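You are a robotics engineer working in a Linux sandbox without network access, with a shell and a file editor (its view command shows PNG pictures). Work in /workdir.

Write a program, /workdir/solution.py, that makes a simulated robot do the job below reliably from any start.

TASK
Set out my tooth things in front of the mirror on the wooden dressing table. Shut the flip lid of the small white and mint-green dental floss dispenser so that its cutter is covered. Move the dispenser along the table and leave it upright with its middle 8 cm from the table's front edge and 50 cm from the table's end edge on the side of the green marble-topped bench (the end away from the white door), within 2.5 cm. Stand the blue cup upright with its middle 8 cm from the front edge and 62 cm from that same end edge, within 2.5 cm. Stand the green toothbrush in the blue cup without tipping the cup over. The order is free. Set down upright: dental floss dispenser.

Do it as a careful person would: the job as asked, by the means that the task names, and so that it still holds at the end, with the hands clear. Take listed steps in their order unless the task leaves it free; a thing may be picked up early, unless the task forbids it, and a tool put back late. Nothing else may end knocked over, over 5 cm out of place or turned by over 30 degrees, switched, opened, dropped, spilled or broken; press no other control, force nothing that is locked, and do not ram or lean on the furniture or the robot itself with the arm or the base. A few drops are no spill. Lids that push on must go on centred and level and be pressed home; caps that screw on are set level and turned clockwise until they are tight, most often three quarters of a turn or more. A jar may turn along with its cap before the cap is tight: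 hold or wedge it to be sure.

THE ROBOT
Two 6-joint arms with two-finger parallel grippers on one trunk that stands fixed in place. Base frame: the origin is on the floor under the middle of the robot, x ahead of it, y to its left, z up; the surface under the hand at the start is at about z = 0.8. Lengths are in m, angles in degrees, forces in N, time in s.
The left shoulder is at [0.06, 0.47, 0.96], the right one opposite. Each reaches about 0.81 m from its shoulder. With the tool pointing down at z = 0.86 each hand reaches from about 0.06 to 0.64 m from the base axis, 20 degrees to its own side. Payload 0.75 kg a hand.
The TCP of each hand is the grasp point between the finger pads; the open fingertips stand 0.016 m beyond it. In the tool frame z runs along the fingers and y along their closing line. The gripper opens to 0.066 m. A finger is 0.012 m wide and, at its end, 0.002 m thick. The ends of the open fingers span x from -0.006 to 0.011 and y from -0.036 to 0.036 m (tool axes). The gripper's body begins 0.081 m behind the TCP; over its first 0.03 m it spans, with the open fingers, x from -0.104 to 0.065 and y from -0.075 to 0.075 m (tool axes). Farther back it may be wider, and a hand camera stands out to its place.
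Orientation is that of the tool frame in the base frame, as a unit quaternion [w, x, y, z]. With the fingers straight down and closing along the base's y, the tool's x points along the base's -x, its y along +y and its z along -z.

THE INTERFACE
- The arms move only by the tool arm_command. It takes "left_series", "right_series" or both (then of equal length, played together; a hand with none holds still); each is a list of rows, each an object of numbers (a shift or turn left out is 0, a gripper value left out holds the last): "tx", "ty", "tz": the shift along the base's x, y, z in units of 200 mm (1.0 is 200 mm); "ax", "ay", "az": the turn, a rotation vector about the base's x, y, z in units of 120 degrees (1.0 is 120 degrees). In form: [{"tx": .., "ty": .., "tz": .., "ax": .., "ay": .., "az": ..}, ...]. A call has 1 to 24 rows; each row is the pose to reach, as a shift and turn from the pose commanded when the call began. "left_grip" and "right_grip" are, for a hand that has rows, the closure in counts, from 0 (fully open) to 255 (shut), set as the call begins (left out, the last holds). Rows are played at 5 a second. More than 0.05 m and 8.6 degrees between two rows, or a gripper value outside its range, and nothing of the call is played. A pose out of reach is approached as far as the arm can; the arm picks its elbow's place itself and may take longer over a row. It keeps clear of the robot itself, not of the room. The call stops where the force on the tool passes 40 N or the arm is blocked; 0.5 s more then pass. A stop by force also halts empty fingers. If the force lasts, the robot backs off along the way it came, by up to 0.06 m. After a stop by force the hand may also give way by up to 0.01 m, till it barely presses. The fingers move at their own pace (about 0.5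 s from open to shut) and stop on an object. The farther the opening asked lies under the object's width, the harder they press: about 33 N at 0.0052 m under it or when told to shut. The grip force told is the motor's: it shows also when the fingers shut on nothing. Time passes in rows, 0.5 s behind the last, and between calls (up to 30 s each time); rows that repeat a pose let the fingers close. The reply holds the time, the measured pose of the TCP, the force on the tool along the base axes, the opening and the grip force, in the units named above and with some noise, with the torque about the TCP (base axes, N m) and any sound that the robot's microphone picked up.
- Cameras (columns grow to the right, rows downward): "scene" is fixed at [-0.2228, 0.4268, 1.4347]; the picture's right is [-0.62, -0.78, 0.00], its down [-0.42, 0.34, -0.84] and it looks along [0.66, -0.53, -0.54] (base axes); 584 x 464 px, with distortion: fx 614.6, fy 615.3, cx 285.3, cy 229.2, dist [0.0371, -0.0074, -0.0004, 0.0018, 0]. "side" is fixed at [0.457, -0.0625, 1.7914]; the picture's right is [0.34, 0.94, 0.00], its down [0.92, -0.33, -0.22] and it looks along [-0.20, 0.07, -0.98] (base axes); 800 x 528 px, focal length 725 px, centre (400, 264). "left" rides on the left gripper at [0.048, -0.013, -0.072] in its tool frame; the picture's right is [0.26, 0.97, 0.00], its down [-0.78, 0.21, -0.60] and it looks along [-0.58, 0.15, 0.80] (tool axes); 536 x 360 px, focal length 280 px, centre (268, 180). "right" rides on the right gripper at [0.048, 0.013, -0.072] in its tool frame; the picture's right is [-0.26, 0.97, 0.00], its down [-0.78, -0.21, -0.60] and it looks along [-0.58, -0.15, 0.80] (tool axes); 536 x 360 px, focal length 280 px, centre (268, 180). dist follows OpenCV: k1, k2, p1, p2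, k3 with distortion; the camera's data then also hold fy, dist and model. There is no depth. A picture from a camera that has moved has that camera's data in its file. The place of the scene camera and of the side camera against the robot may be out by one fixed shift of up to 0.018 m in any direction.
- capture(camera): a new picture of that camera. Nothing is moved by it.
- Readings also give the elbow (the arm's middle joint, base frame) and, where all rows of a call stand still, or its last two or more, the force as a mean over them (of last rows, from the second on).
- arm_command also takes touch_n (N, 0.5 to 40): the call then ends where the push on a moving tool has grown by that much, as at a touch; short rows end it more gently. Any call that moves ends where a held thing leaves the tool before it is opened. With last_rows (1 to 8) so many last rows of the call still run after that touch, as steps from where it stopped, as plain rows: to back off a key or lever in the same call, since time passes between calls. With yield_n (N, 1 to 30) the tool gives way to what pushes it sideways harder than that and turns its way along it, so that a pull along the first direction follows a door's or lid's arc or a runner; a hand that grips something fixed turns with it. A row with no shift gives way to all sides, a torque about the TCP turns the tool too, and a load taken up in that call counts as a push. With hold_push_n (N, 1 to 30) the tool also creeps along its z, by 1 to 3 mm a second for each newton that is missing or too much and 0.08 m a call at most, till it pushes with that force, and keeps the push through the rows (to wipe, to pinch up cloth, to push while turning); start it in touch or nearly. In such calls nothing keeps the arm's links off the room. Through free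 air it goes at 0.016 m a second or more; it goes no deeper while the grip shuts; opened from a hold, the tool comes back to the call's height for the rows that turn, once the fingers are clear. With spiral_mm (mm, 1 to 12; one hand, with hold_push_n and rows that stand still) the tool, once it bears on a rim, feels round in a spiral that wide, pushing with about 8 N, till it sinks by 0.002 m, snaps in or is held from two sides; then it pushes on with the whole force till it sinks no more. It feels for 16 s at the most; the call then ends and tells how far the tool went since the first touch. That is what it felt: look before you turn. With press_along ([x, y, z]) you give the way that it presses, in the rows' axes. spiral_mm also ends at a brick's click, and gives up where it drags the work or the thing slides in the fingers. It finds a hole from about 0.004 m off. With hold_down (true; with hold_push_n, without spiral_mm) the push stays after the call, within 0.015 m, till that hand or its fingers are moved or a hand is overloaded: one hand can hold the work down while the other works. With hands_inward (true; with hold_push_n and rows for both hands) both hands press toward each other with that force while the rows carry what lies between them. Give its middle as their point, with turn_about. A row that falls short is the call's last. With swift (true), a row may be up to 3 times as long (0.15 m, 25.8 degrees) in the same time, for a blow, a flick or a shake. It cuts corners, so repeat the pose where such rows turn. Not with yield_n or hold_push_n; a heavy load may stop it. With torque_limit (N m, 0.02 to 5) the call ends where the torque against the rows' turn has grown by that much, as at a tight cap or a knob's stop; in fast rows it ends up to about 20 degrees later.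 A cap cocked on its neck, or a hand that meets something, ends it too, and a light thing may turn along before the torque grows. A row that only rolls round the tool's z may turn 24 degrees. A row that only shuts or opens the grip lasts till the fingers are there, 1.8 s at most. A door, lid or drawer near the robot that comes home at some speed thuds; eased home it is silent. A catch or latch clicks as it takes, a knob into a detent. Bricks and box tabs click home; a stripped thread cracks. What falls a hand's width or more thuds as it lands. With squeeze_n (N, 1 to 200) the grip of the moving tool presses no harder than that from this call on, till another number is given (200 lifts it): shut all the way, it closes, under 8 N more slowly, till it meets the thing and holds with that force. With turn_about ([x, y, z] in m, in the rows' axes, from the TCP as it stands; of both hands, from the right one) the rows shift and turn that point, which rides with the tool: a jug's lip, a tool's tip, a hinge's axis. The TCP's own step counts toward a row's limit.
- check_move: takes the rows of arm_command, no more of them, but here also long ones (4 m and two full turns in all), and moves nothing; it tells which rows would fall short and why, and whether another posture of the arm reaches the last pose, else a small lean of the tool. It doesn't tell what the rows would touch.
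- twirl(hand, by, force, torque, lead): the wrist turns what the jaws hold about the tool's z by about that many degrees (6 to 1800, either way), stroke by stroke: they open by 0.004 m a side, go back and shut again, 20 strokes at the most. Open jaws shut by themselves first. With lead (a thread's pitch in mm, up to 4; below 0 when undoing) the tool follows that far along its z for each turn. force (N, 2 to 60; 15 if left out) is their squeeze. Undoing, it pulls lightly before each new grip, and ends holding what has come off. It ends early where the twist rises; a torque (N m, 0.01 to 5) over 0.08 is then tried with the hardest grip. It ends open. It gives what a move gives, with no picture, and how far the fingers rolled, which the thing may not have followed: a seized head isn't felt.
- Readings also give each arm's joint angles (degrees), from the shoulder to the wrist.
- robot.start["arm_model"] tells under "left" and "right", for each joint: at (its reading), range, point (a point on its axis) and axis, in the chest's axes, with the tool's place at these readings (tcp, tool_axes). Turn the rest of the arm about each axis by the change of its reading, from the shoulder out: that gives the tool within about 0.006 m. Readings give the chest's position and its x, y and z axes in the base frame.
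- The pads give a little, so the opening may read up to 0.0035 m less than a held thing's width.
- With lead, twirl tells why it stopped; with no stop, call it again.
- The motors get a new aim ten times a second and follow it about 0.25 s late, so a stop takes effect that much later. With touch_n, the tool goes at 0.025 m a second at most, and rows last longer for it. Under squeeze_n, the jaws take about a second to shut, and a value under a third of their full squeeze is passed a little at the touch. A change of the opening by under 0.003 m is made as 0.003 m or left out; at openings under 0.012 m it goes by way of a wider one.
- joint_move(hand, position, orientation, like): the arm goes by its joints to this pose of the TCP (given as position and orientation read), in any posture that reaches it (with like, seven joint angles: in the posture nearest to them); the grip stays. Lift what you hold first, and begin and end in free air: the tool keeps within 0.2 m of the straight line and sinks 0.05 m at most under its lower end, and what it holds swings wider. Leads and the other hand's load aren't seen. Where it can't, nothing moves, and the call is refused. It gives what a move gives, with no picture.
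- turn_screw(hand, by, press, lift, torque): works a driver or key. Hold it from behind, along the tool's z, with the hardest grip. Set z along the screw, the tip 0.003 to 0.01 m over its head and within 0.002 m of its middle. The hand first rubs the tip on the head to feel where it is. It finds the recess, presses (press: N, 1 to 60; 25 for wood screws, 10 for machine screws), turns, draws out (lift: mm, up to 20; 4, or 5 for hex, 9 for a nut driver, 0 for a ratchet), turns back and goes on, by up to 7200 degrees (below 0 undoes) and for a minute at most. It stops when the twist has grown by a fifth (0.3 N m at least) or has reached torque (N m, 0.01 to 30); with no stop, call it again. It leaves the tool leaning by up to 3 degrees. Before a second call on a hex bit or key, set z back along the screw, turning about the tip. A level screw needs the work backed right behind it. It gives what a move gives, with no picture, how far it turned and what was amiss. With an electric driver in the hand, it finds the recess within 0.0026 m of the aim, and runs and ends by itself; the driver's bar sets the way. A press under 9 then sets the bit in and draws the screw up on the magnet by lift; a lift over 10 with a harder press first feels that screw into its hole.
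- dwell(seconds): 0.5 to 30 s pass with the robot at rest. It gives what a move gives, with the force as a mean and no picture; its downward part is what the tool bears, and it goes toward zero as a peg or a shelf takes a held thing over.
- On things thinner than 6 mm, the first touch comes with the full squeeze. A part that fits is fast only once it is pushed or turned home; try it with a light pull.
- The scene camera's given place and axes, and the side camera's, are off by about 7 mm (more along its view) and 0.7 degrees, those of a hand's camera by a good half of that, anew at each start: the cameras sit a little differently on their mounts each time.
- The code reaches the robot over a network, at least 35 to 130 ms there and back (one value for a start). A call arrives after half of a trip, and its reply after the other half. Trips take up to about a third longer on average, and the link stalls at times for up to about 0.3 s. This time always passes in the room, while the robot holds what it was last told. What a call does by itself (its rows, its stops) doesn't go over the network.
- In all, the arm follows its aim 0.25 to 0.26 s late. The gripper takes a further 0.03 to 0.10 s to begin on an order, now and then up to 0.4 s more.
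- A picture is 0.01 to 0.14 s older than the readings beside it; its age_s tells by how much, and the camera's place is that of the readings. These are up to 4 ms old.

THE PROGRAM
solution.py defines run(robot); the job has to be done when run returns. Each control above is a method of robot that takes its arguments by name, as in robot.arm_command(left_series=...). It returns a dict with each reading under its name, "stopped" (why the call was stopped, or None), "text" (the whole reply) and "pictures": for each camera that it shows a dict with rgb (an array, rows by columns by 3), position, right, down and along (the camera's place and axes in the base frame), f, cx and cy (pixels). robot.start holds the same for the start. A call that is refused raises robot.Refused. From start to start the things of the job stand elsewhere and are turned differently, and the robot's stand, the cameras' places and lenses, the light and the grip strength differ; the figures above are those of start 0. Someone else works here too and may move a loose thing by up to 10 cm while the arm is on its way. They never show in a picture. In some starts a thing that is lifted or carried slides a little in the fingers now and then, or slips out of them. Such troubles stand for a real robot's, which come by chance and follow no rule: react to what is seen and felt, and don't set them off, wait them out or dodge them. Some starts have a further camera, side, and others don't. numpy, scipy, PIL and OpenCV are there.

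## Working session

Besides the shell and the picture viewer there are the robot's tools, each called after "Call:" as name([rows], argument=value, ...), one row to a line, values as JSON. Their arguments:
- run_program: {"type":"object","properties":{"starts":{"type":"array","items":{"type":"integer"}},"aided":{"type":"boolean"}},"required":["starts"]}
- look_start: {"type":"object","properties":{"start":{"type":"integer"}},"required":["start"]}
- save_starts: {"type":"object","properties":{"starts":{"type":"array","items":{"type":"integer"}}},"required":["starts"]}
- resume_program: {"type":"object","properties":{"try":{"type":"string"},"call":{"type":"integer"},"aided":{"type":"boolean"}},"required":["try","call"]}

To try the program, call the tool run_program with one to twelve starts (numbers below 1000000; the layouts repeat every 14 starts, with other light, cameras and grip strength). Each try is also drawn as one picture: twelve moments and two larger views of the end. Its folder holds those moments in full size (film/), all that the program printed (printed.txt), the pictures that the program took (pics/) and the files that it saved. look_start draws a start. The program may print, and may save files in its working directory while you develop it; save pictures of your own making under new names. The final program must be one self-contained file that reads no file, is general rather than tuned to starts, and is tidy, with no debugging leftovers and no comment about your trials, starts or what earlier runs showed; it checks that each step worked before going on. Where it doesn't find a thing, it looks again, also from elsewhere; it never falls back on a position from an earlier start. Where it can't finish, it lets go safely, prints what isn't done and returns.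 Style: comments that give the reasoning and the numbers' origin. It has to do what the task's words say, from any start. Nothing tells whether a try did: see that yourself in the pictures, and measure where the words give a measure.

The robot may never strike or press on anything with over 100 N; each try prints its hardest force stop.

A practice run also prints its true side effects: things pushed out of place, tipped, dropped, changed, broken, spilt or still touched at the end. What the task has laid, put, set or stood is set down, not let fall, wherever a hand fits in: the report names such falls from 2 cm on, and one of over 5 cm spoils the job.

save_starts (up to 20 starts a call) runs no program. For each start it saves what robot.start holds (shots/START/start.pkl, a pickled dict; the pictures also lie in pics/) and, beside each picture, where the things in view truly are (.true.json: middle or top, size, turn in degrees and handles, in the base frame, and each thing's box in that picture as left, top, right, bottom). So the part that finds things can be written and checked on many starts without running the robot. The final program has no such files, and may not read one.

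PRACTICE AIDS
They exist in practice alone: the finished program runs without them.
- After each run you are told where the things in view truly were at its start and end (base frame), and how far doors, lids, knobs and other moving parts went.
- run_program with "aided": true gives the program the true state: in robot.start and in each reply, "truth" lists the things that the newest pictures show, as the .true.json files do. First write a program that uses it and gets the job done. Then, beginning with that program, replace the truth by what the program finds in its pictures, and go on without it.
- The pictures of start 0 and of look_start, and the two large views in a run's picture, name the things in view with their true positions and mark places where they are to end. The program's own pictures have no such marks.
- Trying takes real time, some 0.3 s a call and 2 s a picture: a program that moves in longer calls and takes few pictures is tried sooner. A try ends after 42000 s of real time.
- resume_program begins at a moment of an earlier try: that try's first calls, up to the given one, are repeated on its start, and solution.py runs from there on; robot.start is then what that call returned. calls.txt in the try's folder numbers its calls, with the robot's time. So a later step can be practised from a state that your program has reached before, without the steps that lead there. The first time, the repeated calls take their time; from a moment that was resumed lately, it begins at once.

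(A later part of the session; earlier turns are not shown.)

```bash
                if name in self.look_at(np.array([x, y, TABLE + 0.02]), heading).shows:
                    return
        raise GiveUp(f'the {name} is nowhere to be seen')

    def confirm(self, arm, planned):
        """Look from close by. Things may have been moved since the plan was made."""
        self.world.look(arm)
        for name, pose in planned.items():
            by, about = between(pose, self.world.pose(name))
            if name not in self.world.known or norm(by) > 0.012 or norm(about) > rad(12):
                raise Trouble(f'the {name} is not where it was')

    # ------------------------------------------------------------ holding

    def approach(self, arm, name, grasp, gap):
        """Stand off from a thing and make sure of it. Returns the poses of all things as planned with."""
        planned = {thing: self.world.pose(thing) for thing in self.world.known}
        self.travel(arm, planned[name] @ grasp @ STAND_OFF)
        arm.jaws(gap)
        self.confirm(arm, planned)
        return planned

    def grip(self, arm, name, grasp, planned, squeeze):
        """Close in on a thing and take it. Returns the tool's pose in the thing's frame."""
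        arm.line(self.world.pose(name) @ grasp @ shift(z=-0.03), tries=1)
        self.confirm(arm, planned)
        arm.line(self.world.pose(name) @ grasp)
        arm.jaws(0, squeeze)
        self.holding[arm] = name, arm.pose
        self.feel(arm)
        return inv(self.world.pose(name)) @ arm.pose

    def has_hold(self, arm):
        least, most = self.WIDTH[self.holding[arm][0]]
        return least < arm.gap < most

    def feel(self, arm):
        if not self.has_hold(arm):
            raise Trouble(f'the {self.holding[arm][0]} is not in the fingers')

    def let_go(self, arm):
        name, _ = self.holding.pop(arm)
        arm.jaws(max(OPENING[name], arm.gap))
        arm.line(arm.pose @ STAND_OFF, tries=1)

    def get_clear(self):
        """After trouble: put back what a hand still holds, and draw both hands away."""
        for arm in sorted(self.arms, key=lambda arm: arm in self.holding):
            if arm not in self.holding:
                arm.line(shift(z=0.02) @ arm.pose, tries=1)
                continue
            name, taken = self.holding[arm]
            self.world.known.discard(name)
            self.link.call('dwell', seconds=0.5)        # jaws that have lost the thing get time to shut
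            if self.has_hold(arm) and norm(between(arm.pose, taken)[0]) > 0.008:
                load = moved(inv(taken), np.vstack(self.world.shapes(name)))
                self.travel(arm, shift(z=0.012) @ taken, load)
                arm.line(taken, tries=2)
            self.let_go(arm)

    def carry(self, name, arm, grasp, target, way):
        self.park(self.other(arm))
        planned = self.approach(arm, name, grasp, OPENING[name])
        grasp = self.grip(arm, name, grasp, planned, self.SQUEEZE[name])
        if way is None:
            return self.stand_in_cup(arm, grasp, target)
        self.world.take(arm)
        arm.play(arm.inverse(way @ grasp))
        arm.line(shift(z=0.008) @ target @ grasp, within=0.002, tries=2)
        self.feel(arm)
        self.world.take(arm)
        arm.line(shift(z=-0.002) @ target @ grasp, tries=3)       # a little deep, so that the table takes it over
        self.world.expect(name, arm.pose @ inv(grasp))
        self.let_go(arm)
        if name not in self.world.look(arm).shows:
            self.world.known.discard(name)

    def bring(self, name, options, through_air=False):
        """Make one move towards the thing's targets, or else move what is in its way."""
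        world, planner = self.world, self.planner
        move = planner.move(name, options, through_air=through_air)
        if move:
            return self.carry(name, *move)
        others = tuple(other for other in ('brush', 'dispenser', 'cup') if other != name)
        for ignoring in (others[:1], others[1:], others):
            wish = planner.move(name, options, ignoring, through_air)
            for blocker in ignoring * bool(wish):
                keep_free = np.array([world.place(name)[:2], wish[2][:2, 3]])
                spots = planner.spots(blocker, np.arange(0, 360, 30))
                points = moved(spots, np.vstack(clouds(blocker, np.eye(4), 0)))[..., :2]
                room = cKDTree(keep_free).query(points)[0].min(1)
                now = cKDTree(keep_free).query(np.vstack(world.shapes(blocker))[:, :2])[0].min()
                better = room > min(now + 0.03, 0.14)
                move = planner.move(blocker, lambda _: (spots[better], 1 - ramp(room[better], 0.02, 0.14)))
                if move:
                    return self.carry(blocker, *move)
        raise Trouble(f'there is no safe way to move the {name}')

    # ------------------------------------------------------------ the steps

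    def at_goal(self, name):
        return upright(name, *self.goals[name], rad(np.arange(0, 360, 15)))

    def make_room(self):
        """Move the brush if it lies on a goal or could not be taken once the others stand there."""
        planner = self.planner
        later = np.vstack([planner.clutter] + [skin(clouds(name, pose, 0), 0.007)
                                               for name in self.goals for pose in self.at_goal(name)[:12:3]])

        def ease(poses):
            return np.minimum(planner.grasp_ease('brush', poses, later).max((1, 2)), planner.thing_ease('brush', poses, later))

        if self.world.in_cup is not None or ease(self.world.pose('brush')[None])[0] > 0.5:
            return False
        spots = planner.spots('brush', np.arange(0, 360, 30))
        spots = spots[ease(spots) > 0.95]
        self.bring('brush', lambda _: (spots, np.zeros(len(spots))))
        return True

    def set_out(self, name):
        if not self.make_room():
            self.bring(name, lambda _: (self.at_goal(name), np.zeros(len(self.at_goal(name)))))

    def shut_lid(self):
        world, planner = self.world, self.planner

        def stations(obstacles):
            """Where both hands can get at the dispenser; at its goal, that saves a move."""
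            goal = self.at_goal('dispenser')
            poses = np.concatenate([goal, planner.spots('dispenser', [-40, -20, 0, 20, 40, 140, 160, 180, 200, 220])])
            ease = planner.lid_ease(poses, obstacles).max(1)
            drawback = np.maximum(Planner.GOOD - ease, 0) + 0.25 * (np.arange(len(poses)) >= len(goal))
            return poses[ease > 0.55], drawback[ease > 0.55]

        ease = planner.lid_ease(world.pose('dispenser')[None], planner.obstacles('dispenser'))[0]
        if ease.max() < 0.35 or self.fallen('dispenser'):
            return self.bring('dispenser', stations)
        holder = self.arms[ease.argmax()]
        pusher = self.other(holder)
        self.park(pusher)
        self.approach(holder, 'dispenser', HOLD, OPENING['dispenser'])
        planned = self.approach(pusher, 'dispenser', PUSH[0], 0.05)
        pusher.jaws(0)
        held = inv(self.grip(holder, 'dispenser', HOLD, planned, 200))
        self.link.heard = ''
        for push in PUSH:
            pusher.line(holder.pose @ held @ push, tries=3)
            note(self, pusher, holder.pose @ held)
        self.presses += 1
        self.press(pusher, holder.pose @ held @ PUSH[-1], 22 if self.presses == 1 else 32)
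        self.clicked = 'click' in self.link.heard
        note(self, pusher, holder.pose @ held)
        pusher.line(holder.pose @ held @ shift(z=0.01) @ PUSH[-1], tries=2, within=0.004)
        pusher.line(pusher.pose @ shift(z=-0.08), tries=1)
        self.feel(holder)
        holder.line(shift(z=-0.001) @ self.holding[holder][1], tries=2)
        world.expect('dispenser', holder.pose @ held, bend=0)
        self.let_go(holder)
        if 'dispenser' not in world.look(holder).shows:
            world.known.discard('dispenser')

    def press(self, arm, over, force):
        """Press straight down until the catch clicks or the force is reached. The soft
        joints turn each 6 mm asked for into some 4 N, and let the tool stray unless led back."""
        wound, goal = np.zeros(6), over.copy()
        for _ in range(14):
            goal[2, 3] = arm.pose[2, 3] - 0.006
            q = arm.inverse(goal)
            arm.play([q])
            wound += q - arm.q
            note(self, arm, over @ inv(PUSH[-1]))
            if 'click' in self.link.heard or arm.read('ft_force')[2] > force or arm.pose[2, 3] < over[2, 3] - 0.01:
                break
        arm.slack = arm.slack + wound
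        arm.relax()

    def stand_brush(self):
        # It goes in leaning as it will rest, but 8 mm short of the rim, so that it hardly falls against it.
        targets = self.world.pose('cup') @ shift(z=0.002) @ leaning_in_cup(rad(np.arange(0, 360, 15)), -0.012, 0.0, 0.019)
        self.bring('brush', lambda _: (targets, np.zeros(len(targets))), through_air=True)

    def stand_in_cup(self, arm, grasp, target):
        world = self.world
        load = [moved(inv(grasp), points) for points in clouds('brush', np.eye(4), world.place('brush')[3])]
        world.known.remove('brush')
        world.take(arm)
        above = shift(z=CUP_HEIGHT + 0.012)
        self.travel(arm, above @ target @ grasp, np.vstack(load))
        arm.line(above @ target @ grasp, within=0.002, tries=2)
        self.feel(arm)
        world.take(arm)
        arm.line(shift(z=0.02) @ target @ grasp, within=0.002, tries=2)
        arm.line(target @ grasp, tries=2)
        world.take(arm)
        world.in_cup = inv(world.pose('cup')) @ target
        self.let_go(arm)
        world.known.add('brush')
        arm.line(arm.pose @ shift(z=-0.05), tries=1)

    # ------------------------------------------------------------ deciding

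    def fallen(self, name):
        return abs(self.world.place(name)[4]) > rad(10)

    def undone(self):
        """What is still to do, in the order in which it is done: the tall things last."""
        world, steps = self.world, []
        if abs(world.place('dispenser')[3]) > rad(20) or (world.place('dispenser')[3] > self.LID_AJAR and not self.clicked):
            steps.append(('the lid is not shut', self.shut_lid))
        for name, goal in self.goals.items():
            if self.fallen(name) or norm(world.place(name)[:2] - goal) > self.CLOSE_ENOUGH:
                steps.append((f'the {name} does not stand in its place', lambda name=name: self.set_out(name)))
        if world.in_cup is None:
            steps.append(('the brush does not stand in the cup', self.stand_brush))
        return steps

    def inspect(self):
        """Look at the finished work from two sides, with the hands off it."""
        world, views, shown = self.world, [], set()
        middle = np.r_[0.7 * self.goals['cup'] + 0.3 * self.goals['dispenser'], TABLE + 0.07]
        for heading in (-50, 40, -100, 90):
            view = self.look_at(middle, heading, 0.32)
            shown.update(view.shows)
            views.append(view)
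            if 'cup' in world.known and shown >= set(self.goals) and any(world.find_standing([view, last]) for last in views[:-1]):
                return
        world.known &= shown

    def run(self):
        self.survey()
        for _ in range(30):
            try:
                for name in ('cup', 'dispenser', 'brush'):
                    if name not in self.world.known:
                        self.find(name)
                if self.undone():
                    self.undone()[0][1]()
                    continue
                self.inspect()
                if len(self.world.known) == 3 and not self.undone():
                    break
            except Trouble as trouble:
                say('TROUBLE', trouble)
                self.get_clear()
        for arm in self.arms:
            self.park(arm)
        say('END', [text for text, _ in self.undone()])


E
python3 - <<'E'
import sys
sys.path.insert(0,'/workdir/tools');from ed import *
sub('src/a_head.py','''decides anew."""
''','''decides anew."""


class GiveUp(Exception):
    """The job cannot be finished."""
''')
sub('src/c_arm.py',"# the middle of the fingertips\n","# the middle of the fingertips\nCLEAR_SIGHT = np.array([-0.3, 0, 0.954])        # the way that the camera sees out between them\n")
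# the job's things leave no trace in the clutter
sub('src/e_world.py',"        view.shows = []\n","        view.shows, view.clear = [], view.seen.copy()\n")
sub('src/f_table.py',"""        seen = sample(view.seen, pixels) > 0.99
        votes += seen
        free += seen * sample(bare, pixels)
""","""        seen = sample(view.seen, pixels) > 0.99
        votes += seen
        free += seen * sample(bare, pixels)
""")
sub('src/e_world.py',"view.shows, view.clear = [], view.seen.copy()","view.shows = []")
sub('src/e_world.py',"""                view.hide(self.shapes(name), 3)
        return view""","""                view.hide(self.shapes(name), 3)
        self.visited += [self.shapes(name) for name in view.shows]
        return view""")
sub('src/e_world.py',"self.known, self.mounts = set(), {}","self.known, self.mounts, self.visited = set(), {}, []")
sub('src/h_job.py',"        self.planner = Planner(world, front, find_clutter(views, front, end))\n","""        clutter = find_clutter(views, front, end)
        own = cKDTree(np.vstack([skin(shapes, 0.01) for shapes in world.visited])[:, :2])
        self.planner = Planner(world, front, clutter[own.query(clutter[:, :2])[0] > 0.025])
""")
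E
cat > dev/hook.py <<'E'
import pickle,time,os,sys,traceback
np.set_printoptions(precision=1,suppress=True,linewidth=220,floatmode='fixed',sign=' ')
NAMES={'cup':'rinse cup','dispenser':'dental floss box','brush':'toothbrush','lid':'dental floss box lid'}
LOG=[];TRUTH={};OUT=open('dev.txt','w');STATES={};JOB=[]
def say(*a): print(f'[{len(LOG)-1}]',*a,file=OUT,flush=True)
_call=Link.call
def _logged(self,control,**kw):
    if not LOG: LOG.append(('start',{},self.robot.start));TRUTH.update({t['name']:t for t in self.robot.start.get('truth',[]) or []})
    if control=='capture' and JOB:
        W=JOB[0].world;STATES[len(LOG)]=dict(x=W.x.copy(),covariance=W.covariance.copy(),known=set(W.known),in_cup=W.in_cup,holding={a.name:h for a,h in JOB[0].holding.items()})
    o=_call(self,control,**kw);LOG.append((control,kw,o));TRUTH.update({t['name']:t for t in o.get('truth',[]) or []})
    if o.get('stopped'): say('STOPPED',o['stopped'])
    if o.get('heard'): say('HEARD',o['heard'])
    return o
Link.call=_logged
def tr(n):
    t=TRUTH.get(NAMES[n],{});return ' '.join(str(t[k]) for k in('centre','yaw','tilt','now') if k in t)
def note(job,arm,pose):
    say('  tip',(inv(pose@HINGE)@arm.pose@TIP)[:3,3]*1000,arm.read('ft_force'),'lid',tr('lid').split(' ')[-1],'| body',tr('dispenser'))
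def _wrap(cls,name,before=None,after=None):
    f=getattr(cls,name)
    def g(self,*a,**k):
        t=time.process_time()
        if before: before(self,*a,**k)
        r=f(self,*a,**k)
        if after: after(self,r,time.process_time()-t,*a,**k)
        return r
    setattr(cls,name,g)
def _pl(P): return np.r_[P[:3,3]*1000,np.degrees(np.arctan2(P[1,0],P[0,0]))]
def _tool(P): return 'head %.0f tilt %.0f'%(np.degrees(np.arctan2(P[1,2],P[0,2])),np.degrees(np.arccos(np.clip(-P[2,2],-1,1))))
_U=[1000,1000,57.3,57.3,57.3]
_wrap(World,'look',after=lambda s,r,t,arm,*a,**k: say(' look',arm.name,'%.0fs'%t,'lost:%s'%({'cup','brush','dispenser'}-s.known) if len(s.known)<3 else '',' | '.join(f"{n} {s.place(n)*_U} {tr(n)}" for n in r.shows)) if hasattr(JOB[0],'planner') else None)
_wrap(World,'find_standing',after=lambda s,r,t,*a: say('standing',r,s.info,tr('brush')))
_wrap(Job,'survey',after=lambda s,r,t: say('surveyed',{k:v*1000 for k,v in s.goals.items()},np.degrees(s.world.x[:12]),'%.0fs'%t,*[f"\n    {n} {s.world.place(n)*_U} {tr(n)}" for n in s.world.known]))
_wrap(Planner,'move',after=lambda s,r,t,name,o,*a,**k: say('plan',name,'%.0fs'%t,*a,*([r[0].name,_tool(s.world.pose(name)@r[1]),'to',_pl(r[2]),'lift',None if r[3] is None else round((r[3][-1,2,3]-r[2][2,3])*1000)] if r else ['NONE'])))
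_wrap(Job,'grip',after=lambda s,r,t,arm,name,grasp,*a: say('grip',arm.name,name,'gap',arm.gap,'err',between(r,grasp)[0]*1000))
for _n in ('shut_lid','set_out','stand_brush','find','inspect'): _wrap(Job,_n,before=lambda s,*a,_n=_n: say('==',_n,*a))
def run(robot):
    try: JOB.append(Job(robot));JOB[0].run()
    except Exception: say('CRASH',traceback.format_exc()[-700:])
    finally: pickle.dump(LOG,open('log.pkl','wb'));pickle.dump(STATES,open('states.pkl','wb'))
E
cat > tools/sim.py <<'E'
# offline planning on true layouts; seeds >= 14 have one thing moved by up to 10 cm
import sys,pickle,time,glob,json
exec(''.join(open(f).read() for f in sorted(glob.glob('src/[a-h]_*.py'))))
np.set_printoptions(precision=0,suppress=True,linewidth=220,floatmode='fixed',sign=' ')
NAMES={'cup':'rinse cup','dispenser':'dental floss box','brush':'toothbrush'}
def _pl(P): return '%.0f,%.0f,%.0f'%(*P[:2,3]*1000,np.degrees(np.arctan2(P[1,0],P[0,0])))
def _tool(P): return '%.0f/%.0f'%(np.degrees(np.arctan2(P[1,2],P[0,2])),np.degrees(np.arccos(np.clip(-P[2,2],-1,1))))
class R: pass
class Sim(Job):
    def park(s,arm): pass
    def carry(s,name,arm,grasp,target,way):
        if way is None: print(' BRUSH',arm.name[0],_tool(s.world.pose(name)@grasp),_tool(target@grasp),end=';');s.world.in_cup=inv(s.world.pose('cup'))@target;return
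        print(' ',name[0],arm.name[0],_tool(s.world.pose(name)@grasp),_pl(target),'h%d'%round((way[-1,2,3]-target[2,3])*1000),end=';');s.world.expect(name,target)
    def approach(s,arm,name,grasp,gap):
        print(' LID',arm.name[0],end=';');s.world.x[31]=0
        raise StopIteration
def setup(seed):
    s=seed%14;T={}
    for f in glob.glob(f'shots/{s}/pics/*.true.json'):
        for t in json.load(open(f))['things']: T[t['name']]=t
    top=T['dressing table']['top'];f,e=top[0]-.092,top[1]+.72
    r=R();r.start=pickle.load(open(f'shots/{s}/start.pkl','rb'));J=Sim(r);W=J.world
    for n in NAMES: W.reset(n,np.r_[T[NAMES[n]]['centre'][:2],rad(T[NAMES[n]]['yaw']),rad(110)*(n=='dispenser'),0],.001);W.known.add(n)
    C=np.load('view/clutter.npy')+[f,e,0]
    J.planner=Planner(W,f,C);J.goals={name: np.array([f + d, e - a]) for name, (d, a) in J.GOALS.items()}
    print(seed,end=':')
    if seed>=14:
        g=np.random.default_rng(seed);n=list(NAMES)[g.integers(3)];p=W.place(n)
        while True:
            a=g.uniform(0,6.28);W.x[W.SLOT[n]]=p+np.r_[g.uniform(.04,.1)*np.array([np.cos(a),np.sin(a)]),g.uniform(-.5,.5),0,0]
            if J.planner.thing_ease(n,W.pose(n)[None],J.planner.obstacles(n))[0]>.5 and np.vstack(W.shapes(n))[:,0].min()>f+.005: break
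        print(' moved',n[0],_pl(W.pose(n)),end=' |')
    return J
if __name__=='__main__':
  for seed in map(int,sys.argv[1:]):
    J=setup(seed);t=time.time()
    for _ in range(12):
        try:
            if not J.undone(): break
            J.undone()[0][1]()
        except StopIteration: pass
        except Trouble as x: print('  FAIL',x,end='');break
    else: print(' FAIL loop',end='')
    print(' %.0fs'%(time.time()-t),flush=True)
E
python3 -c "
import numpy as np
C=np.load('view/clutter_009_start0.npy');np.save('view/clutter.npy',C[(C[:,0]>.25)|(C[:,1]>-.34)|(C[:,1]<-.82)])"
python3 tools/sim.py 0 1 2 3 4 5 6 > /tmp/a & python3 tools/sim.py 7 8 9 10 11 12 13 > /tmp/b; wait; cat /tmp/a /tmp/b
```

```text
0:  d l -24/30 330,120,0 h28; LID r;  d l 90/0 350,160,0 h14;  c r 20/4 350,40,0 h14; BRUSH l -80/30 30/38; 4s
1:  d r 3/30 330,120,180 h28; LID l;  d l -90/0 350,60,180 h14;  c r 180/4 350,-60,0 h14; BRUSH l 100/0 -90/68; 3s
2:  d l -121/15 350,160,180 h14; LID l;  c r 20/4 350,40,0 h14; BRUSH l -88/30 30/38; 2s
3:  d l -16/15 350,110,180 h28; LID l;  c r -20/4 350,-10,0 h14; BRUSH l 177/0 -75/68; 2s
4:  d r -165/0 450,-80,0 h14; LID r;  d r 90/30 350,110,0 h28;  c l -80/4 350,-10,0 h14; BRUSH l 79/15 -90/53; 3s
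5:  d r -34/15 360,40,0 h14; LID r;  d l 90/0 350,110,0 h14;  c r -20/4 350,-10,0 h14; BRUSH l 95/0 -90/68; 3s
6:  d l -111/30 350,60,180 h14; LID l;  c r 180/4 350,-60,0 h14; BRUSH l -84/30 0/38; 2s
7:  c r -20/4 450,-240,0 h14;  d r 34/0 360,-80,0 h14; LID r;  b l 0/30 450,120,180 h14;  d l -90/30 350,60,0 h14;  c r 180/4 350,-60,0 h14; BRUSH l -0/15 -120/53; 8s
8:  d r -139/0 330,0,0 h14; LID r;  d l 90/0 350,60,0 h14;  c r 180/4 350,-60,0 h14; BRUSH l -89/30 0/38; 3s
9:  d r -64/0 330,-120,180 h14; LID l;  d l -90/30 350,160,180 h28;  c l -100/4 350,40,0 h14; BRUSH l 0/0 -135/68; 3s
10:  d l -32/30 380,80,0 h14; LID r;  b l -91/30 500,80,90 h14;  d l 90/0 400,160,0 h14;  c r 21/25 400,40,0 h14; BRUSH l -90/30 30/38; 4s
11:  d r 3/15 350,60,180 h14; LID l;  c r 180/4 350,-60,0 h14; BRUSH l 68/0 -105/68; 2s
12:  d l -134/30 350,110,180 h28; LID l;  b l 10/30 480,120,-150 h14;  c r -20/4 350,-10,0 h14; BRUSH l 30/15 -135/53; 4s
13:  d r -175/0 330,-40,60 h14;  d l -30/15 330,80,0 h14; LID r;  d l 90/0 350,60,0 h14;  c r 180/4 350,-60,0 h14; BRUSH l 69/0 -105/68; 5s
```

```bash
cd /workdir; ls; ls src tools dev runs; wc -l src/*.py dev/*.py; cat tools/mk.sh
```

```text
dev
pics
runs
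shots
solution.py
src
start0
tools
view
dev:
base.py
e1.py
e2.py
e3.py
e4.py
e5.py
e6.py
hook.py
kin.py
vis.py

runs:
002_start0
005_start0
005_start2
005_start8
006_start0
007_start0
008_start0
009_start0
009_start21
009_start38
010_start2
010_start8
011_start11
011_start2
011_start5
011_start8

src:
a_head.py
b_shapes.py
c_arm.py
d_view.py
e_world.py
f_table.py
g_plan.py
h_job.py

tools:
aims.py
camerr.py
cmap.py
col2.py
colstat.py
crops.py
ed.py
fing.py
fingfit.py
mk.sh
mont.py
sim.py
t1.py
t2.py
t3.py
t4.py
t5.py
t6.py
t7.py
t8.py
t9.py
truth.py
  101 src/a_head.py
   65 src/b_shapes.py
  152 src/c_arm.py
  191 src/d_view.py
  182 src/e_world.py
   40 src/f_table.py
  162 src/g_plan.py
  348 src/h_job.py
   48 dev/base.py
   21 dev/e1.py
   29 dev/e2.py
   42 dev/e3.py
   15 dev/e4.py
   17 dev/e5.py
   23 dev/e6.py
   41 dev/hook.py
   44 dev/kin.py
  129 dev/vis.py
 1650 total
#!/bin/bash
cd /workdir; cat src/[a-h]_*.py dev/hook.py > solution.py; python3 -m pyflakes solution.py 2>/dev/null | grep -v redefinition; python3 -c "compile(open('solution.py').read(),'s','exec')"
```

```bash
cd /workdir; cat src/a_head.py src/b_shapes.py src/c_arm.py
```

```text
"""Set out the tooth things on the dressing table."""
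from functools import lru_cache

import cv2
import numpy as np
from numpy import radians as rad
from scipy.ndimage import binary_erosion, distance_transform_edt
from scipy.spatial import ConvexHull, cKDTree
from scipy.spatial.transform import Rotation

TABLE = 0.8            # height of the table top, from the robot's description
OPEN = 0.066           # widest opening of the jaws


class Trouble(Exception):
    """A step did not go as planned; the job looks again and decides anew."""


class GiveUp(Exception):
    """The job cannot be finished."""


# ---------------------------------------------------------------- geometry
# Poses are 4 x 4 matrices and angles radians. Most helpers take whole stacks.

def turn(axis, angle):
    angle = np.asarray(angle, float)
    i, j = {'x': (1, 2), 'y': (2, 0), 'z': (0, 1)}[axis]
    pose = np.tile(np.eye(4), angle.shape + (1, 1))
    pose[..., i, i] = pose[..., j, j] = np.cos(angle)
    pose[..., j, i] = np.sin(angle)
    pose[..., i, j] = -np.sin(angle)
    return pose


def shift(x=0.0, y=0.0, z=0.0):
    by = np.stack(np.broadcast_arrays(x, y, z), -1)
    pose = np.tile(np.eye(4), by.shape[:-1] + (1, 1))
    pose[..., :3, 3] = by
    return pose


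def nudge(six):
    """The pose given by a shift and a rotation vector."""
    pose = shift(*six[:3])
    pose[:3, :3] = cv2.Rodrigues(np.array(six[3:6], float))[0]
    return pose


def moved(pose, points):
    return np.asarray(points) @ np.swapaxes(pose[..., :3, :3], -1, -2) + pose[..., None, :3, 3]


def between(a, b):
    """Shift and rotation vector, in the base's axes, that lead from pose a to pose b."""
    return b[:3, 3] - a[:3, 3], Rotation.from_matrix(b[:3, :3] @ a[:3, :3].T).as_rotvec()


def straight(a, b, count):
    """Evenly spaced poses on the straight way from a (left out) to b."""
    by, about = between(a, b)
    share = np.arange(1, count + 1)[:, None] / count
    poses = shift(*(a[:3, 3] + share * by).T)
    poses[:, :3, :3] = Rotation.from_rotvec(share * about).as_matrix() @ a[:3, :3]
    return poses


def leaning(heading, tilt, roll=0.0):
    """A tool whose fingers lean from straight down towards the heading."""
    return turn('z', heading) @ turn('y', np.pi - np.asarray(tilt)) @ turn('z', roll)


def grid(*axes):
    return [a.ravel() for a in np.meshgrid(*axes, indexing='ij')]


def box(x, y, z):
    return np.stack(grid(x, y, z), -1)


def skin(shapes, step):
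    """Points about a step apart all over some convex shapes."""
    points = []
    for corners in shapes:
        a, b = grid(*[np.linspace(0, 1, int(norm(np.ptp(corners, axis=0)) / step) + 2)] * 2)
        points.append((np.c_[a, b * (1 - a), (1 - b) * (1 - a)] @ corners[ConvexHull(corners).simplices]).reshape(-1, 3))
    points = np.vstack(points)
    return points[np.unique(np.round(points / step) @ (1, 1e3, 1e6), return_index=True)[1]]


def wrapped(angle):
    return (angle + np.pi) % (2 * np.pi) - np.pi


def ramp(value, low, high):
    return np.clip((value - low) / (high - low), 0, 1)


inv, norm = np.linalg.inv, np.linalg.norm


# ---------------------------------------------------------------- the things
# Each thing is a few convex parts, with sizes measured in close pictures.

def rounded_box(size, radius):
    u, v = grid(*[np.linspace(0, np.pi / 2, 4)] * 2)
    corner = np.unique(np.c_[np.cos(u) * np.cos(v), np.sin(u) * np.cos(v), np.sin(v)].round(6), axis=0)
    signs = box(*[(-1, 1)] * 3)
    return ((np.array(size) / 2 + radius * (corner - 1)) * signs[:, None]).reshape(-1, 3)


def rings(profile, count):
    a = np.arange(count) * 2 * np.pi / count
    return np.vstack([np.c_[r * np.cos(a), r * np.sin(a), np.full(count, z)] for z, r in profile])


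# The cup, about the middle of its foot.
CUP_HEIGHT, CUP_FOOT, CUP_RIM = 0.085, 0.0285, 0.035
CUP = rings([(0, CUP_FOOT), (CUP_HEIGHT, CUP_RIM)], 32)

# The dispenser, about the middle of its body: x along the hinge, which is at the back (+y).
BODY_SIZE = np.array([0.040, 0.016, 0.036])
BODY = rounded_box(BODY_SIZE, 0.006)
HINGE = shift(0, 0.008, 0.018)
LID = rounded_box((0.040, 0.017, 0.012), 0.0048) + (0, -0.008, 0.006)

# The toothbrush, about the middle of its axis: x towards the head, z along the bristles.
BRUSH_HALF, BRUSH_AXIS = 0.093, 0.0054
HANDLE = moved(turn('y', np.pi / 2), rings([(-0.093, 0.0034), (-0.049, 0.0058), (0, 0.0045), (0.0345, 0.0029)], 12))
NECK = moved(turn('y', np.pi / 2), rings([(0.0345, 0.0029), (0.065, 0.0029)], 12))
HEAD = rounded_box((0.028, 0.011, 0.014), 0.002) + (0.079, 0, 0.0036)


def parts(name, bend=0.0):
    """(points, colour) of each part; bend is the lid's opening or the brush's roll."""
    if name == 'cup':
        return [(CUP, 'blue')]
    if name == 'dispenser':
        return [(BODY, 'white'), (moved(HINGE @ turn('x', -bend), LID), 'lid')]
    return [(HANDLE, 'green'), (NECK, 'green'), (moved(turn('x', bend), HEAD), 'any')]


def resting(name, place):
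    """The pose of a thing on the table at place = (x, y, yaw, bend, tip); tip is 0 unless it fell over."""
    x, y, yaw, bend, tip = place
    lean = turn('x', tip)
    low = -BRUSH_AXIS if name == 'brush' else np.vstack(clouds(name, lean, bend))[:, 2].min()
    return shift(x, y, TABLE - low) @ turn('z', yaw * (name != 'cup' or abs(tip) > 0.1)) @ lean


def upright(name, x, y, yaw):
    return shift(x, y) @ turn('z', yaw) @ resting(name, np.zeros(5))


def leaning_in_cup(around, x, y, reach):
    """The brush in the cup's frame: its tail at (x, y) on the bottom, which is 7 mm thick,
    and its handle passing the rim at "reach" from the axis; all turned by "around"."""
    lean = np.arctan2(np.hypot(reach - x, y), CUP_HEIGHT - 0.007)
    return (turn('z', around) @ shift(x, y, 0.007) @ turn('z', np.arctan2(-y, reach - x))
            @ turn('y', lean - np.pi / 2) @ shift(BRUSH_HALF))


def clouds(name, pose, bend):
    return [moved(pose, points) for points, _ in parts(name, bend)]


# ---------------------------------------------------------------- the arms

# The hand camera sees the fingers' edges and must not take them for a thing's.
# Their shape is that of the description, with the taper measured in pictures.
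FINGER_EDGES = np.array([(0.0157, 0.0144, -0.0182), (0.0082, 0.0004, 0.0168),
                         (-0.0018, 0.0, 0.0158), (-0.0138, 0.0032, -0.0192)])
FINGER = np.array([(0.0085, 0, 0.017), (-0.002, 0, 0.016), (0.0085, 0.002, 0.016), (0.0235, 0.029, -0.053),
                   (0.0235, 0.006, -0.053), (-0.026, 0.006, -0.053), (-0.026, 0.029, -0.053)])
KNUCKLE = np.array([(x, y, z) for x, z in ((0.022, -0.04), (0.029, -0.047), (0.031, -0.056), (0, -0.056))
                    for y in (0.005, 0.029)])
# Behind them: the rail, the camera, the motor block, its stalk and the wrist.
PALM = [box((-0.022, 0.022), (-0.075, 0.075), (-0.105, -0.066)), box((0.044, 0.065), (-0.025, 0.025), (-0.09, -0.068)),
        box((-0.104, -0.057), (-0.025, 0.025), (-0.128, -0.095)), box((-0.06, -0.02), (-0.015, 0.015), (-0.135, -0.1)),
        box((-0.03, 0.03), (-0.03, 0.03), (-0.22, -0.11))]
TIP = shift(0.003, 0, 0.016)        # the middle of the fingertips
CLEAR_SIGHT = np.array([-0.3, 0, 0.954])        # the way that the camera sees out between them


def both_fingers(points, gap):
    return [(points + (0, gap / 2, 0)) * (1, side, 1) for side in (-1, 1)]


def hand_shapes(gap):
    return PALM + both_fingers(FINGER, gap) + both_fingers(KNUCKLE, gap)


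class Arm:
    """Kinematics and motion of one arm.

    The joints read a few degrees wrong, by offsets that stay the same through a
    job. The survey estimates them; poses and angles here are the true ones.
    """

    # Friction holds each joint back from its aim by at least this much, as
    # measured by moving it to and fro. It is added ahead, in the joint's direction.
    SLACK = rad([0.15, 0.9, 0.3, 0.0, 0.05, 0.0])
    # Within the joints' ranges, and well off the stretched elbow and the straight wrist.
    LOW, HIGH = rad([-150, -25, 20, -150, 14, -165]), rad([150, 76, 150, 150, 118, 165])

    def __init__(self, link, name):
        self.link, self.name = link, name
        start = link.reading
        model = start['arm_model'][name]
        joints = np.array([model['point'][1], model['point'][3], model['point'][5], model['tcp']])
        self.shoulder = start['chest position'] + joints[0]
        self.lengths = norm(np.diff(joints, axis=0), axis=1)
        self.side = np.sign(self.shoulder[1])
        self.offsets, self.slack = np.zeros(6), np.zeros(6)

    def forward(self, q):
        q = np.moveaxis(q, -1, 0)
        upper, fore, hand = self.lengths
        return (shift(*self.shoulder) @ turn('z', q[0]) @ turn('y', q[1]) @ shift(z=upper) @ turn('y', q[2])
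                @ shift(z=fore) @ turn('z', q[3]) @ turn('y', q[4]) @ turn('z', q[5]) @ shift(z=hand))

    def inverse(self, pose):
        """Joint angles with the elbow up; a pose out of reach gets a straight elbow."""
        upper, fore, hand = self.lengths
        x, y, z = np.moveaxis(pose[..., :3, 3] - hand * pose[..., :3, 2] - self.shoulder, -1, 0)
        elbow = np.arccos(np.clip((x * x + y * y + z * z - upper ** 2 - fore ** 2) / (2 * upper * fore), -1, 1))
        waist = np.arctan2(y, x)
        lift = np.arctan2(np.hypot(x, y), z) - np.arctan2(fore * np.sin(elbow), upper + fore * np.cos(elbow))
        w = turn('y', -lift - elbow) @ turn('z', -waist) @ pose
        return np.stack([waist, lift, elbow, np.arctan2(w[..., 1, 2], w[..., 0, 2]),
                         np.arccos(np.clip(w[..., 2, 2], -1, 1)), np.arctan2(w[..., 2, 1], -w[..., 2, 0])], -1)

    def leeway(self, q):
        """The least angle by which a joint stays within its bounds."""
        return np.minimum(q - self.LOW, self.HIGH - q).min(-1)

    def read(self, what):
        return np.array(self.link.reading[f'{self.name}_{what}'])

    def read_pose(self):
        pose = shift(*self.read('position'))
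        pose[:3, :3] = Rotation.from_quat(np.roll(self.read('orientation'), -1)).as_matrix()
        return pose

    @property
    def q(self):
        return self.inverse(self.read_pose()) + self.offsets

    @property
    def pose(self):
        return self.forward(self.q)

    @property
    def gap(self):
        return float(self.read('finger_gap'))

    def send(self, aims, **options):
        """Command joint aims, the first of which is the present one. The rows count from it."""
        poses = self.forward(np.array(aims) - self.offsets)
        for first in range(0, len(poses) - 1, 24):
            steps = [between(poses[first], pose) for pose in poses[first + 1:first + 25]]
            rows = [dict(zip(('tx', 'ty', 'tz', 'ax', 'ay', 'az'), np.r_[by / 0.2, about / rad(120)].tolist()))
                    for by, about in steps]
            stopped = self.link.call('arm_command', **{self.name + '_series': rows}, **options)['stopped']
            if stopped:
                raise Trouble(f'the {self.name} arm was stopped: {stopped}')

    def play(self, path, **options):
        """Follow a list of joint angles."""
        last = self.q
        aims = [last + self.slack]
        for q in path:
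            ahead = np.where(abs(q - last) > rad(0.06), np.sign(q - last) * self.SLACK, self.slack)
            pending = [q + ahead] + [last + ahead] * int(abs(ahead - self.slack).max() > rad(0.5))
            while pending:                  # halve each step until it fits into a row
                by, about = between(self.forward(aims[-1]), self.forward(pending[-1]))
                if norm(by) > 0.045 or max(norm(about), abs(pending[-1] - aims[-1]).max()) > rad(8.3):
                    pending.append((aims[-1] + pending[-1]) / 2)
                else:
                    aims.append(pending.pop())
            last, self.slack = q, ahead
        self.send(aims, **options)

    def line(self, pose, within=0.001, tries=4, **options):
        """Go straight to a pose, and again while friction leaves the tool short of it."""
        for _ in range(tries):
            by, about = between(self.pose, pose)
            count = int(max(norm(by) / 0.02, norm(about) / rad(6))) + 1
            self.play(self.inverse(straight(self.pose, pose, count)), **options)
            by, about = between(self.pose, pose)
            if norm(by) < within and norm(about) < within * 15:
                break

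    def relax(self):
        """Take the joints' lead back, or the hand would creep on by some millimetres."""
        lead, self.slack = self.slack, np.zeros(6)
        if lead.any():
            self.send([self.q + lead, self.q])

    def jaws(self, gap, squeeze=200):
        if abs(gap - self.gap) > 0.003:
            self.relax()
            self.send([self.q] * 2, squeeze_n=squeeze, **{self.name + '_grip': round(255 * (1 - gap / OPEN))})


class Link:
    """The robot, with its newest readings."""

    def __init__(self, robot):
        self.robot, self.reading, self.heard = robot, dict(robot.start), ''

    def call(self, control, **arguments):
        reply = getattr(self.robot, control)(**arguments)
        self.reading.update(reply)
        self.heard += str(reply.get('heard') or '')
        return reply
```

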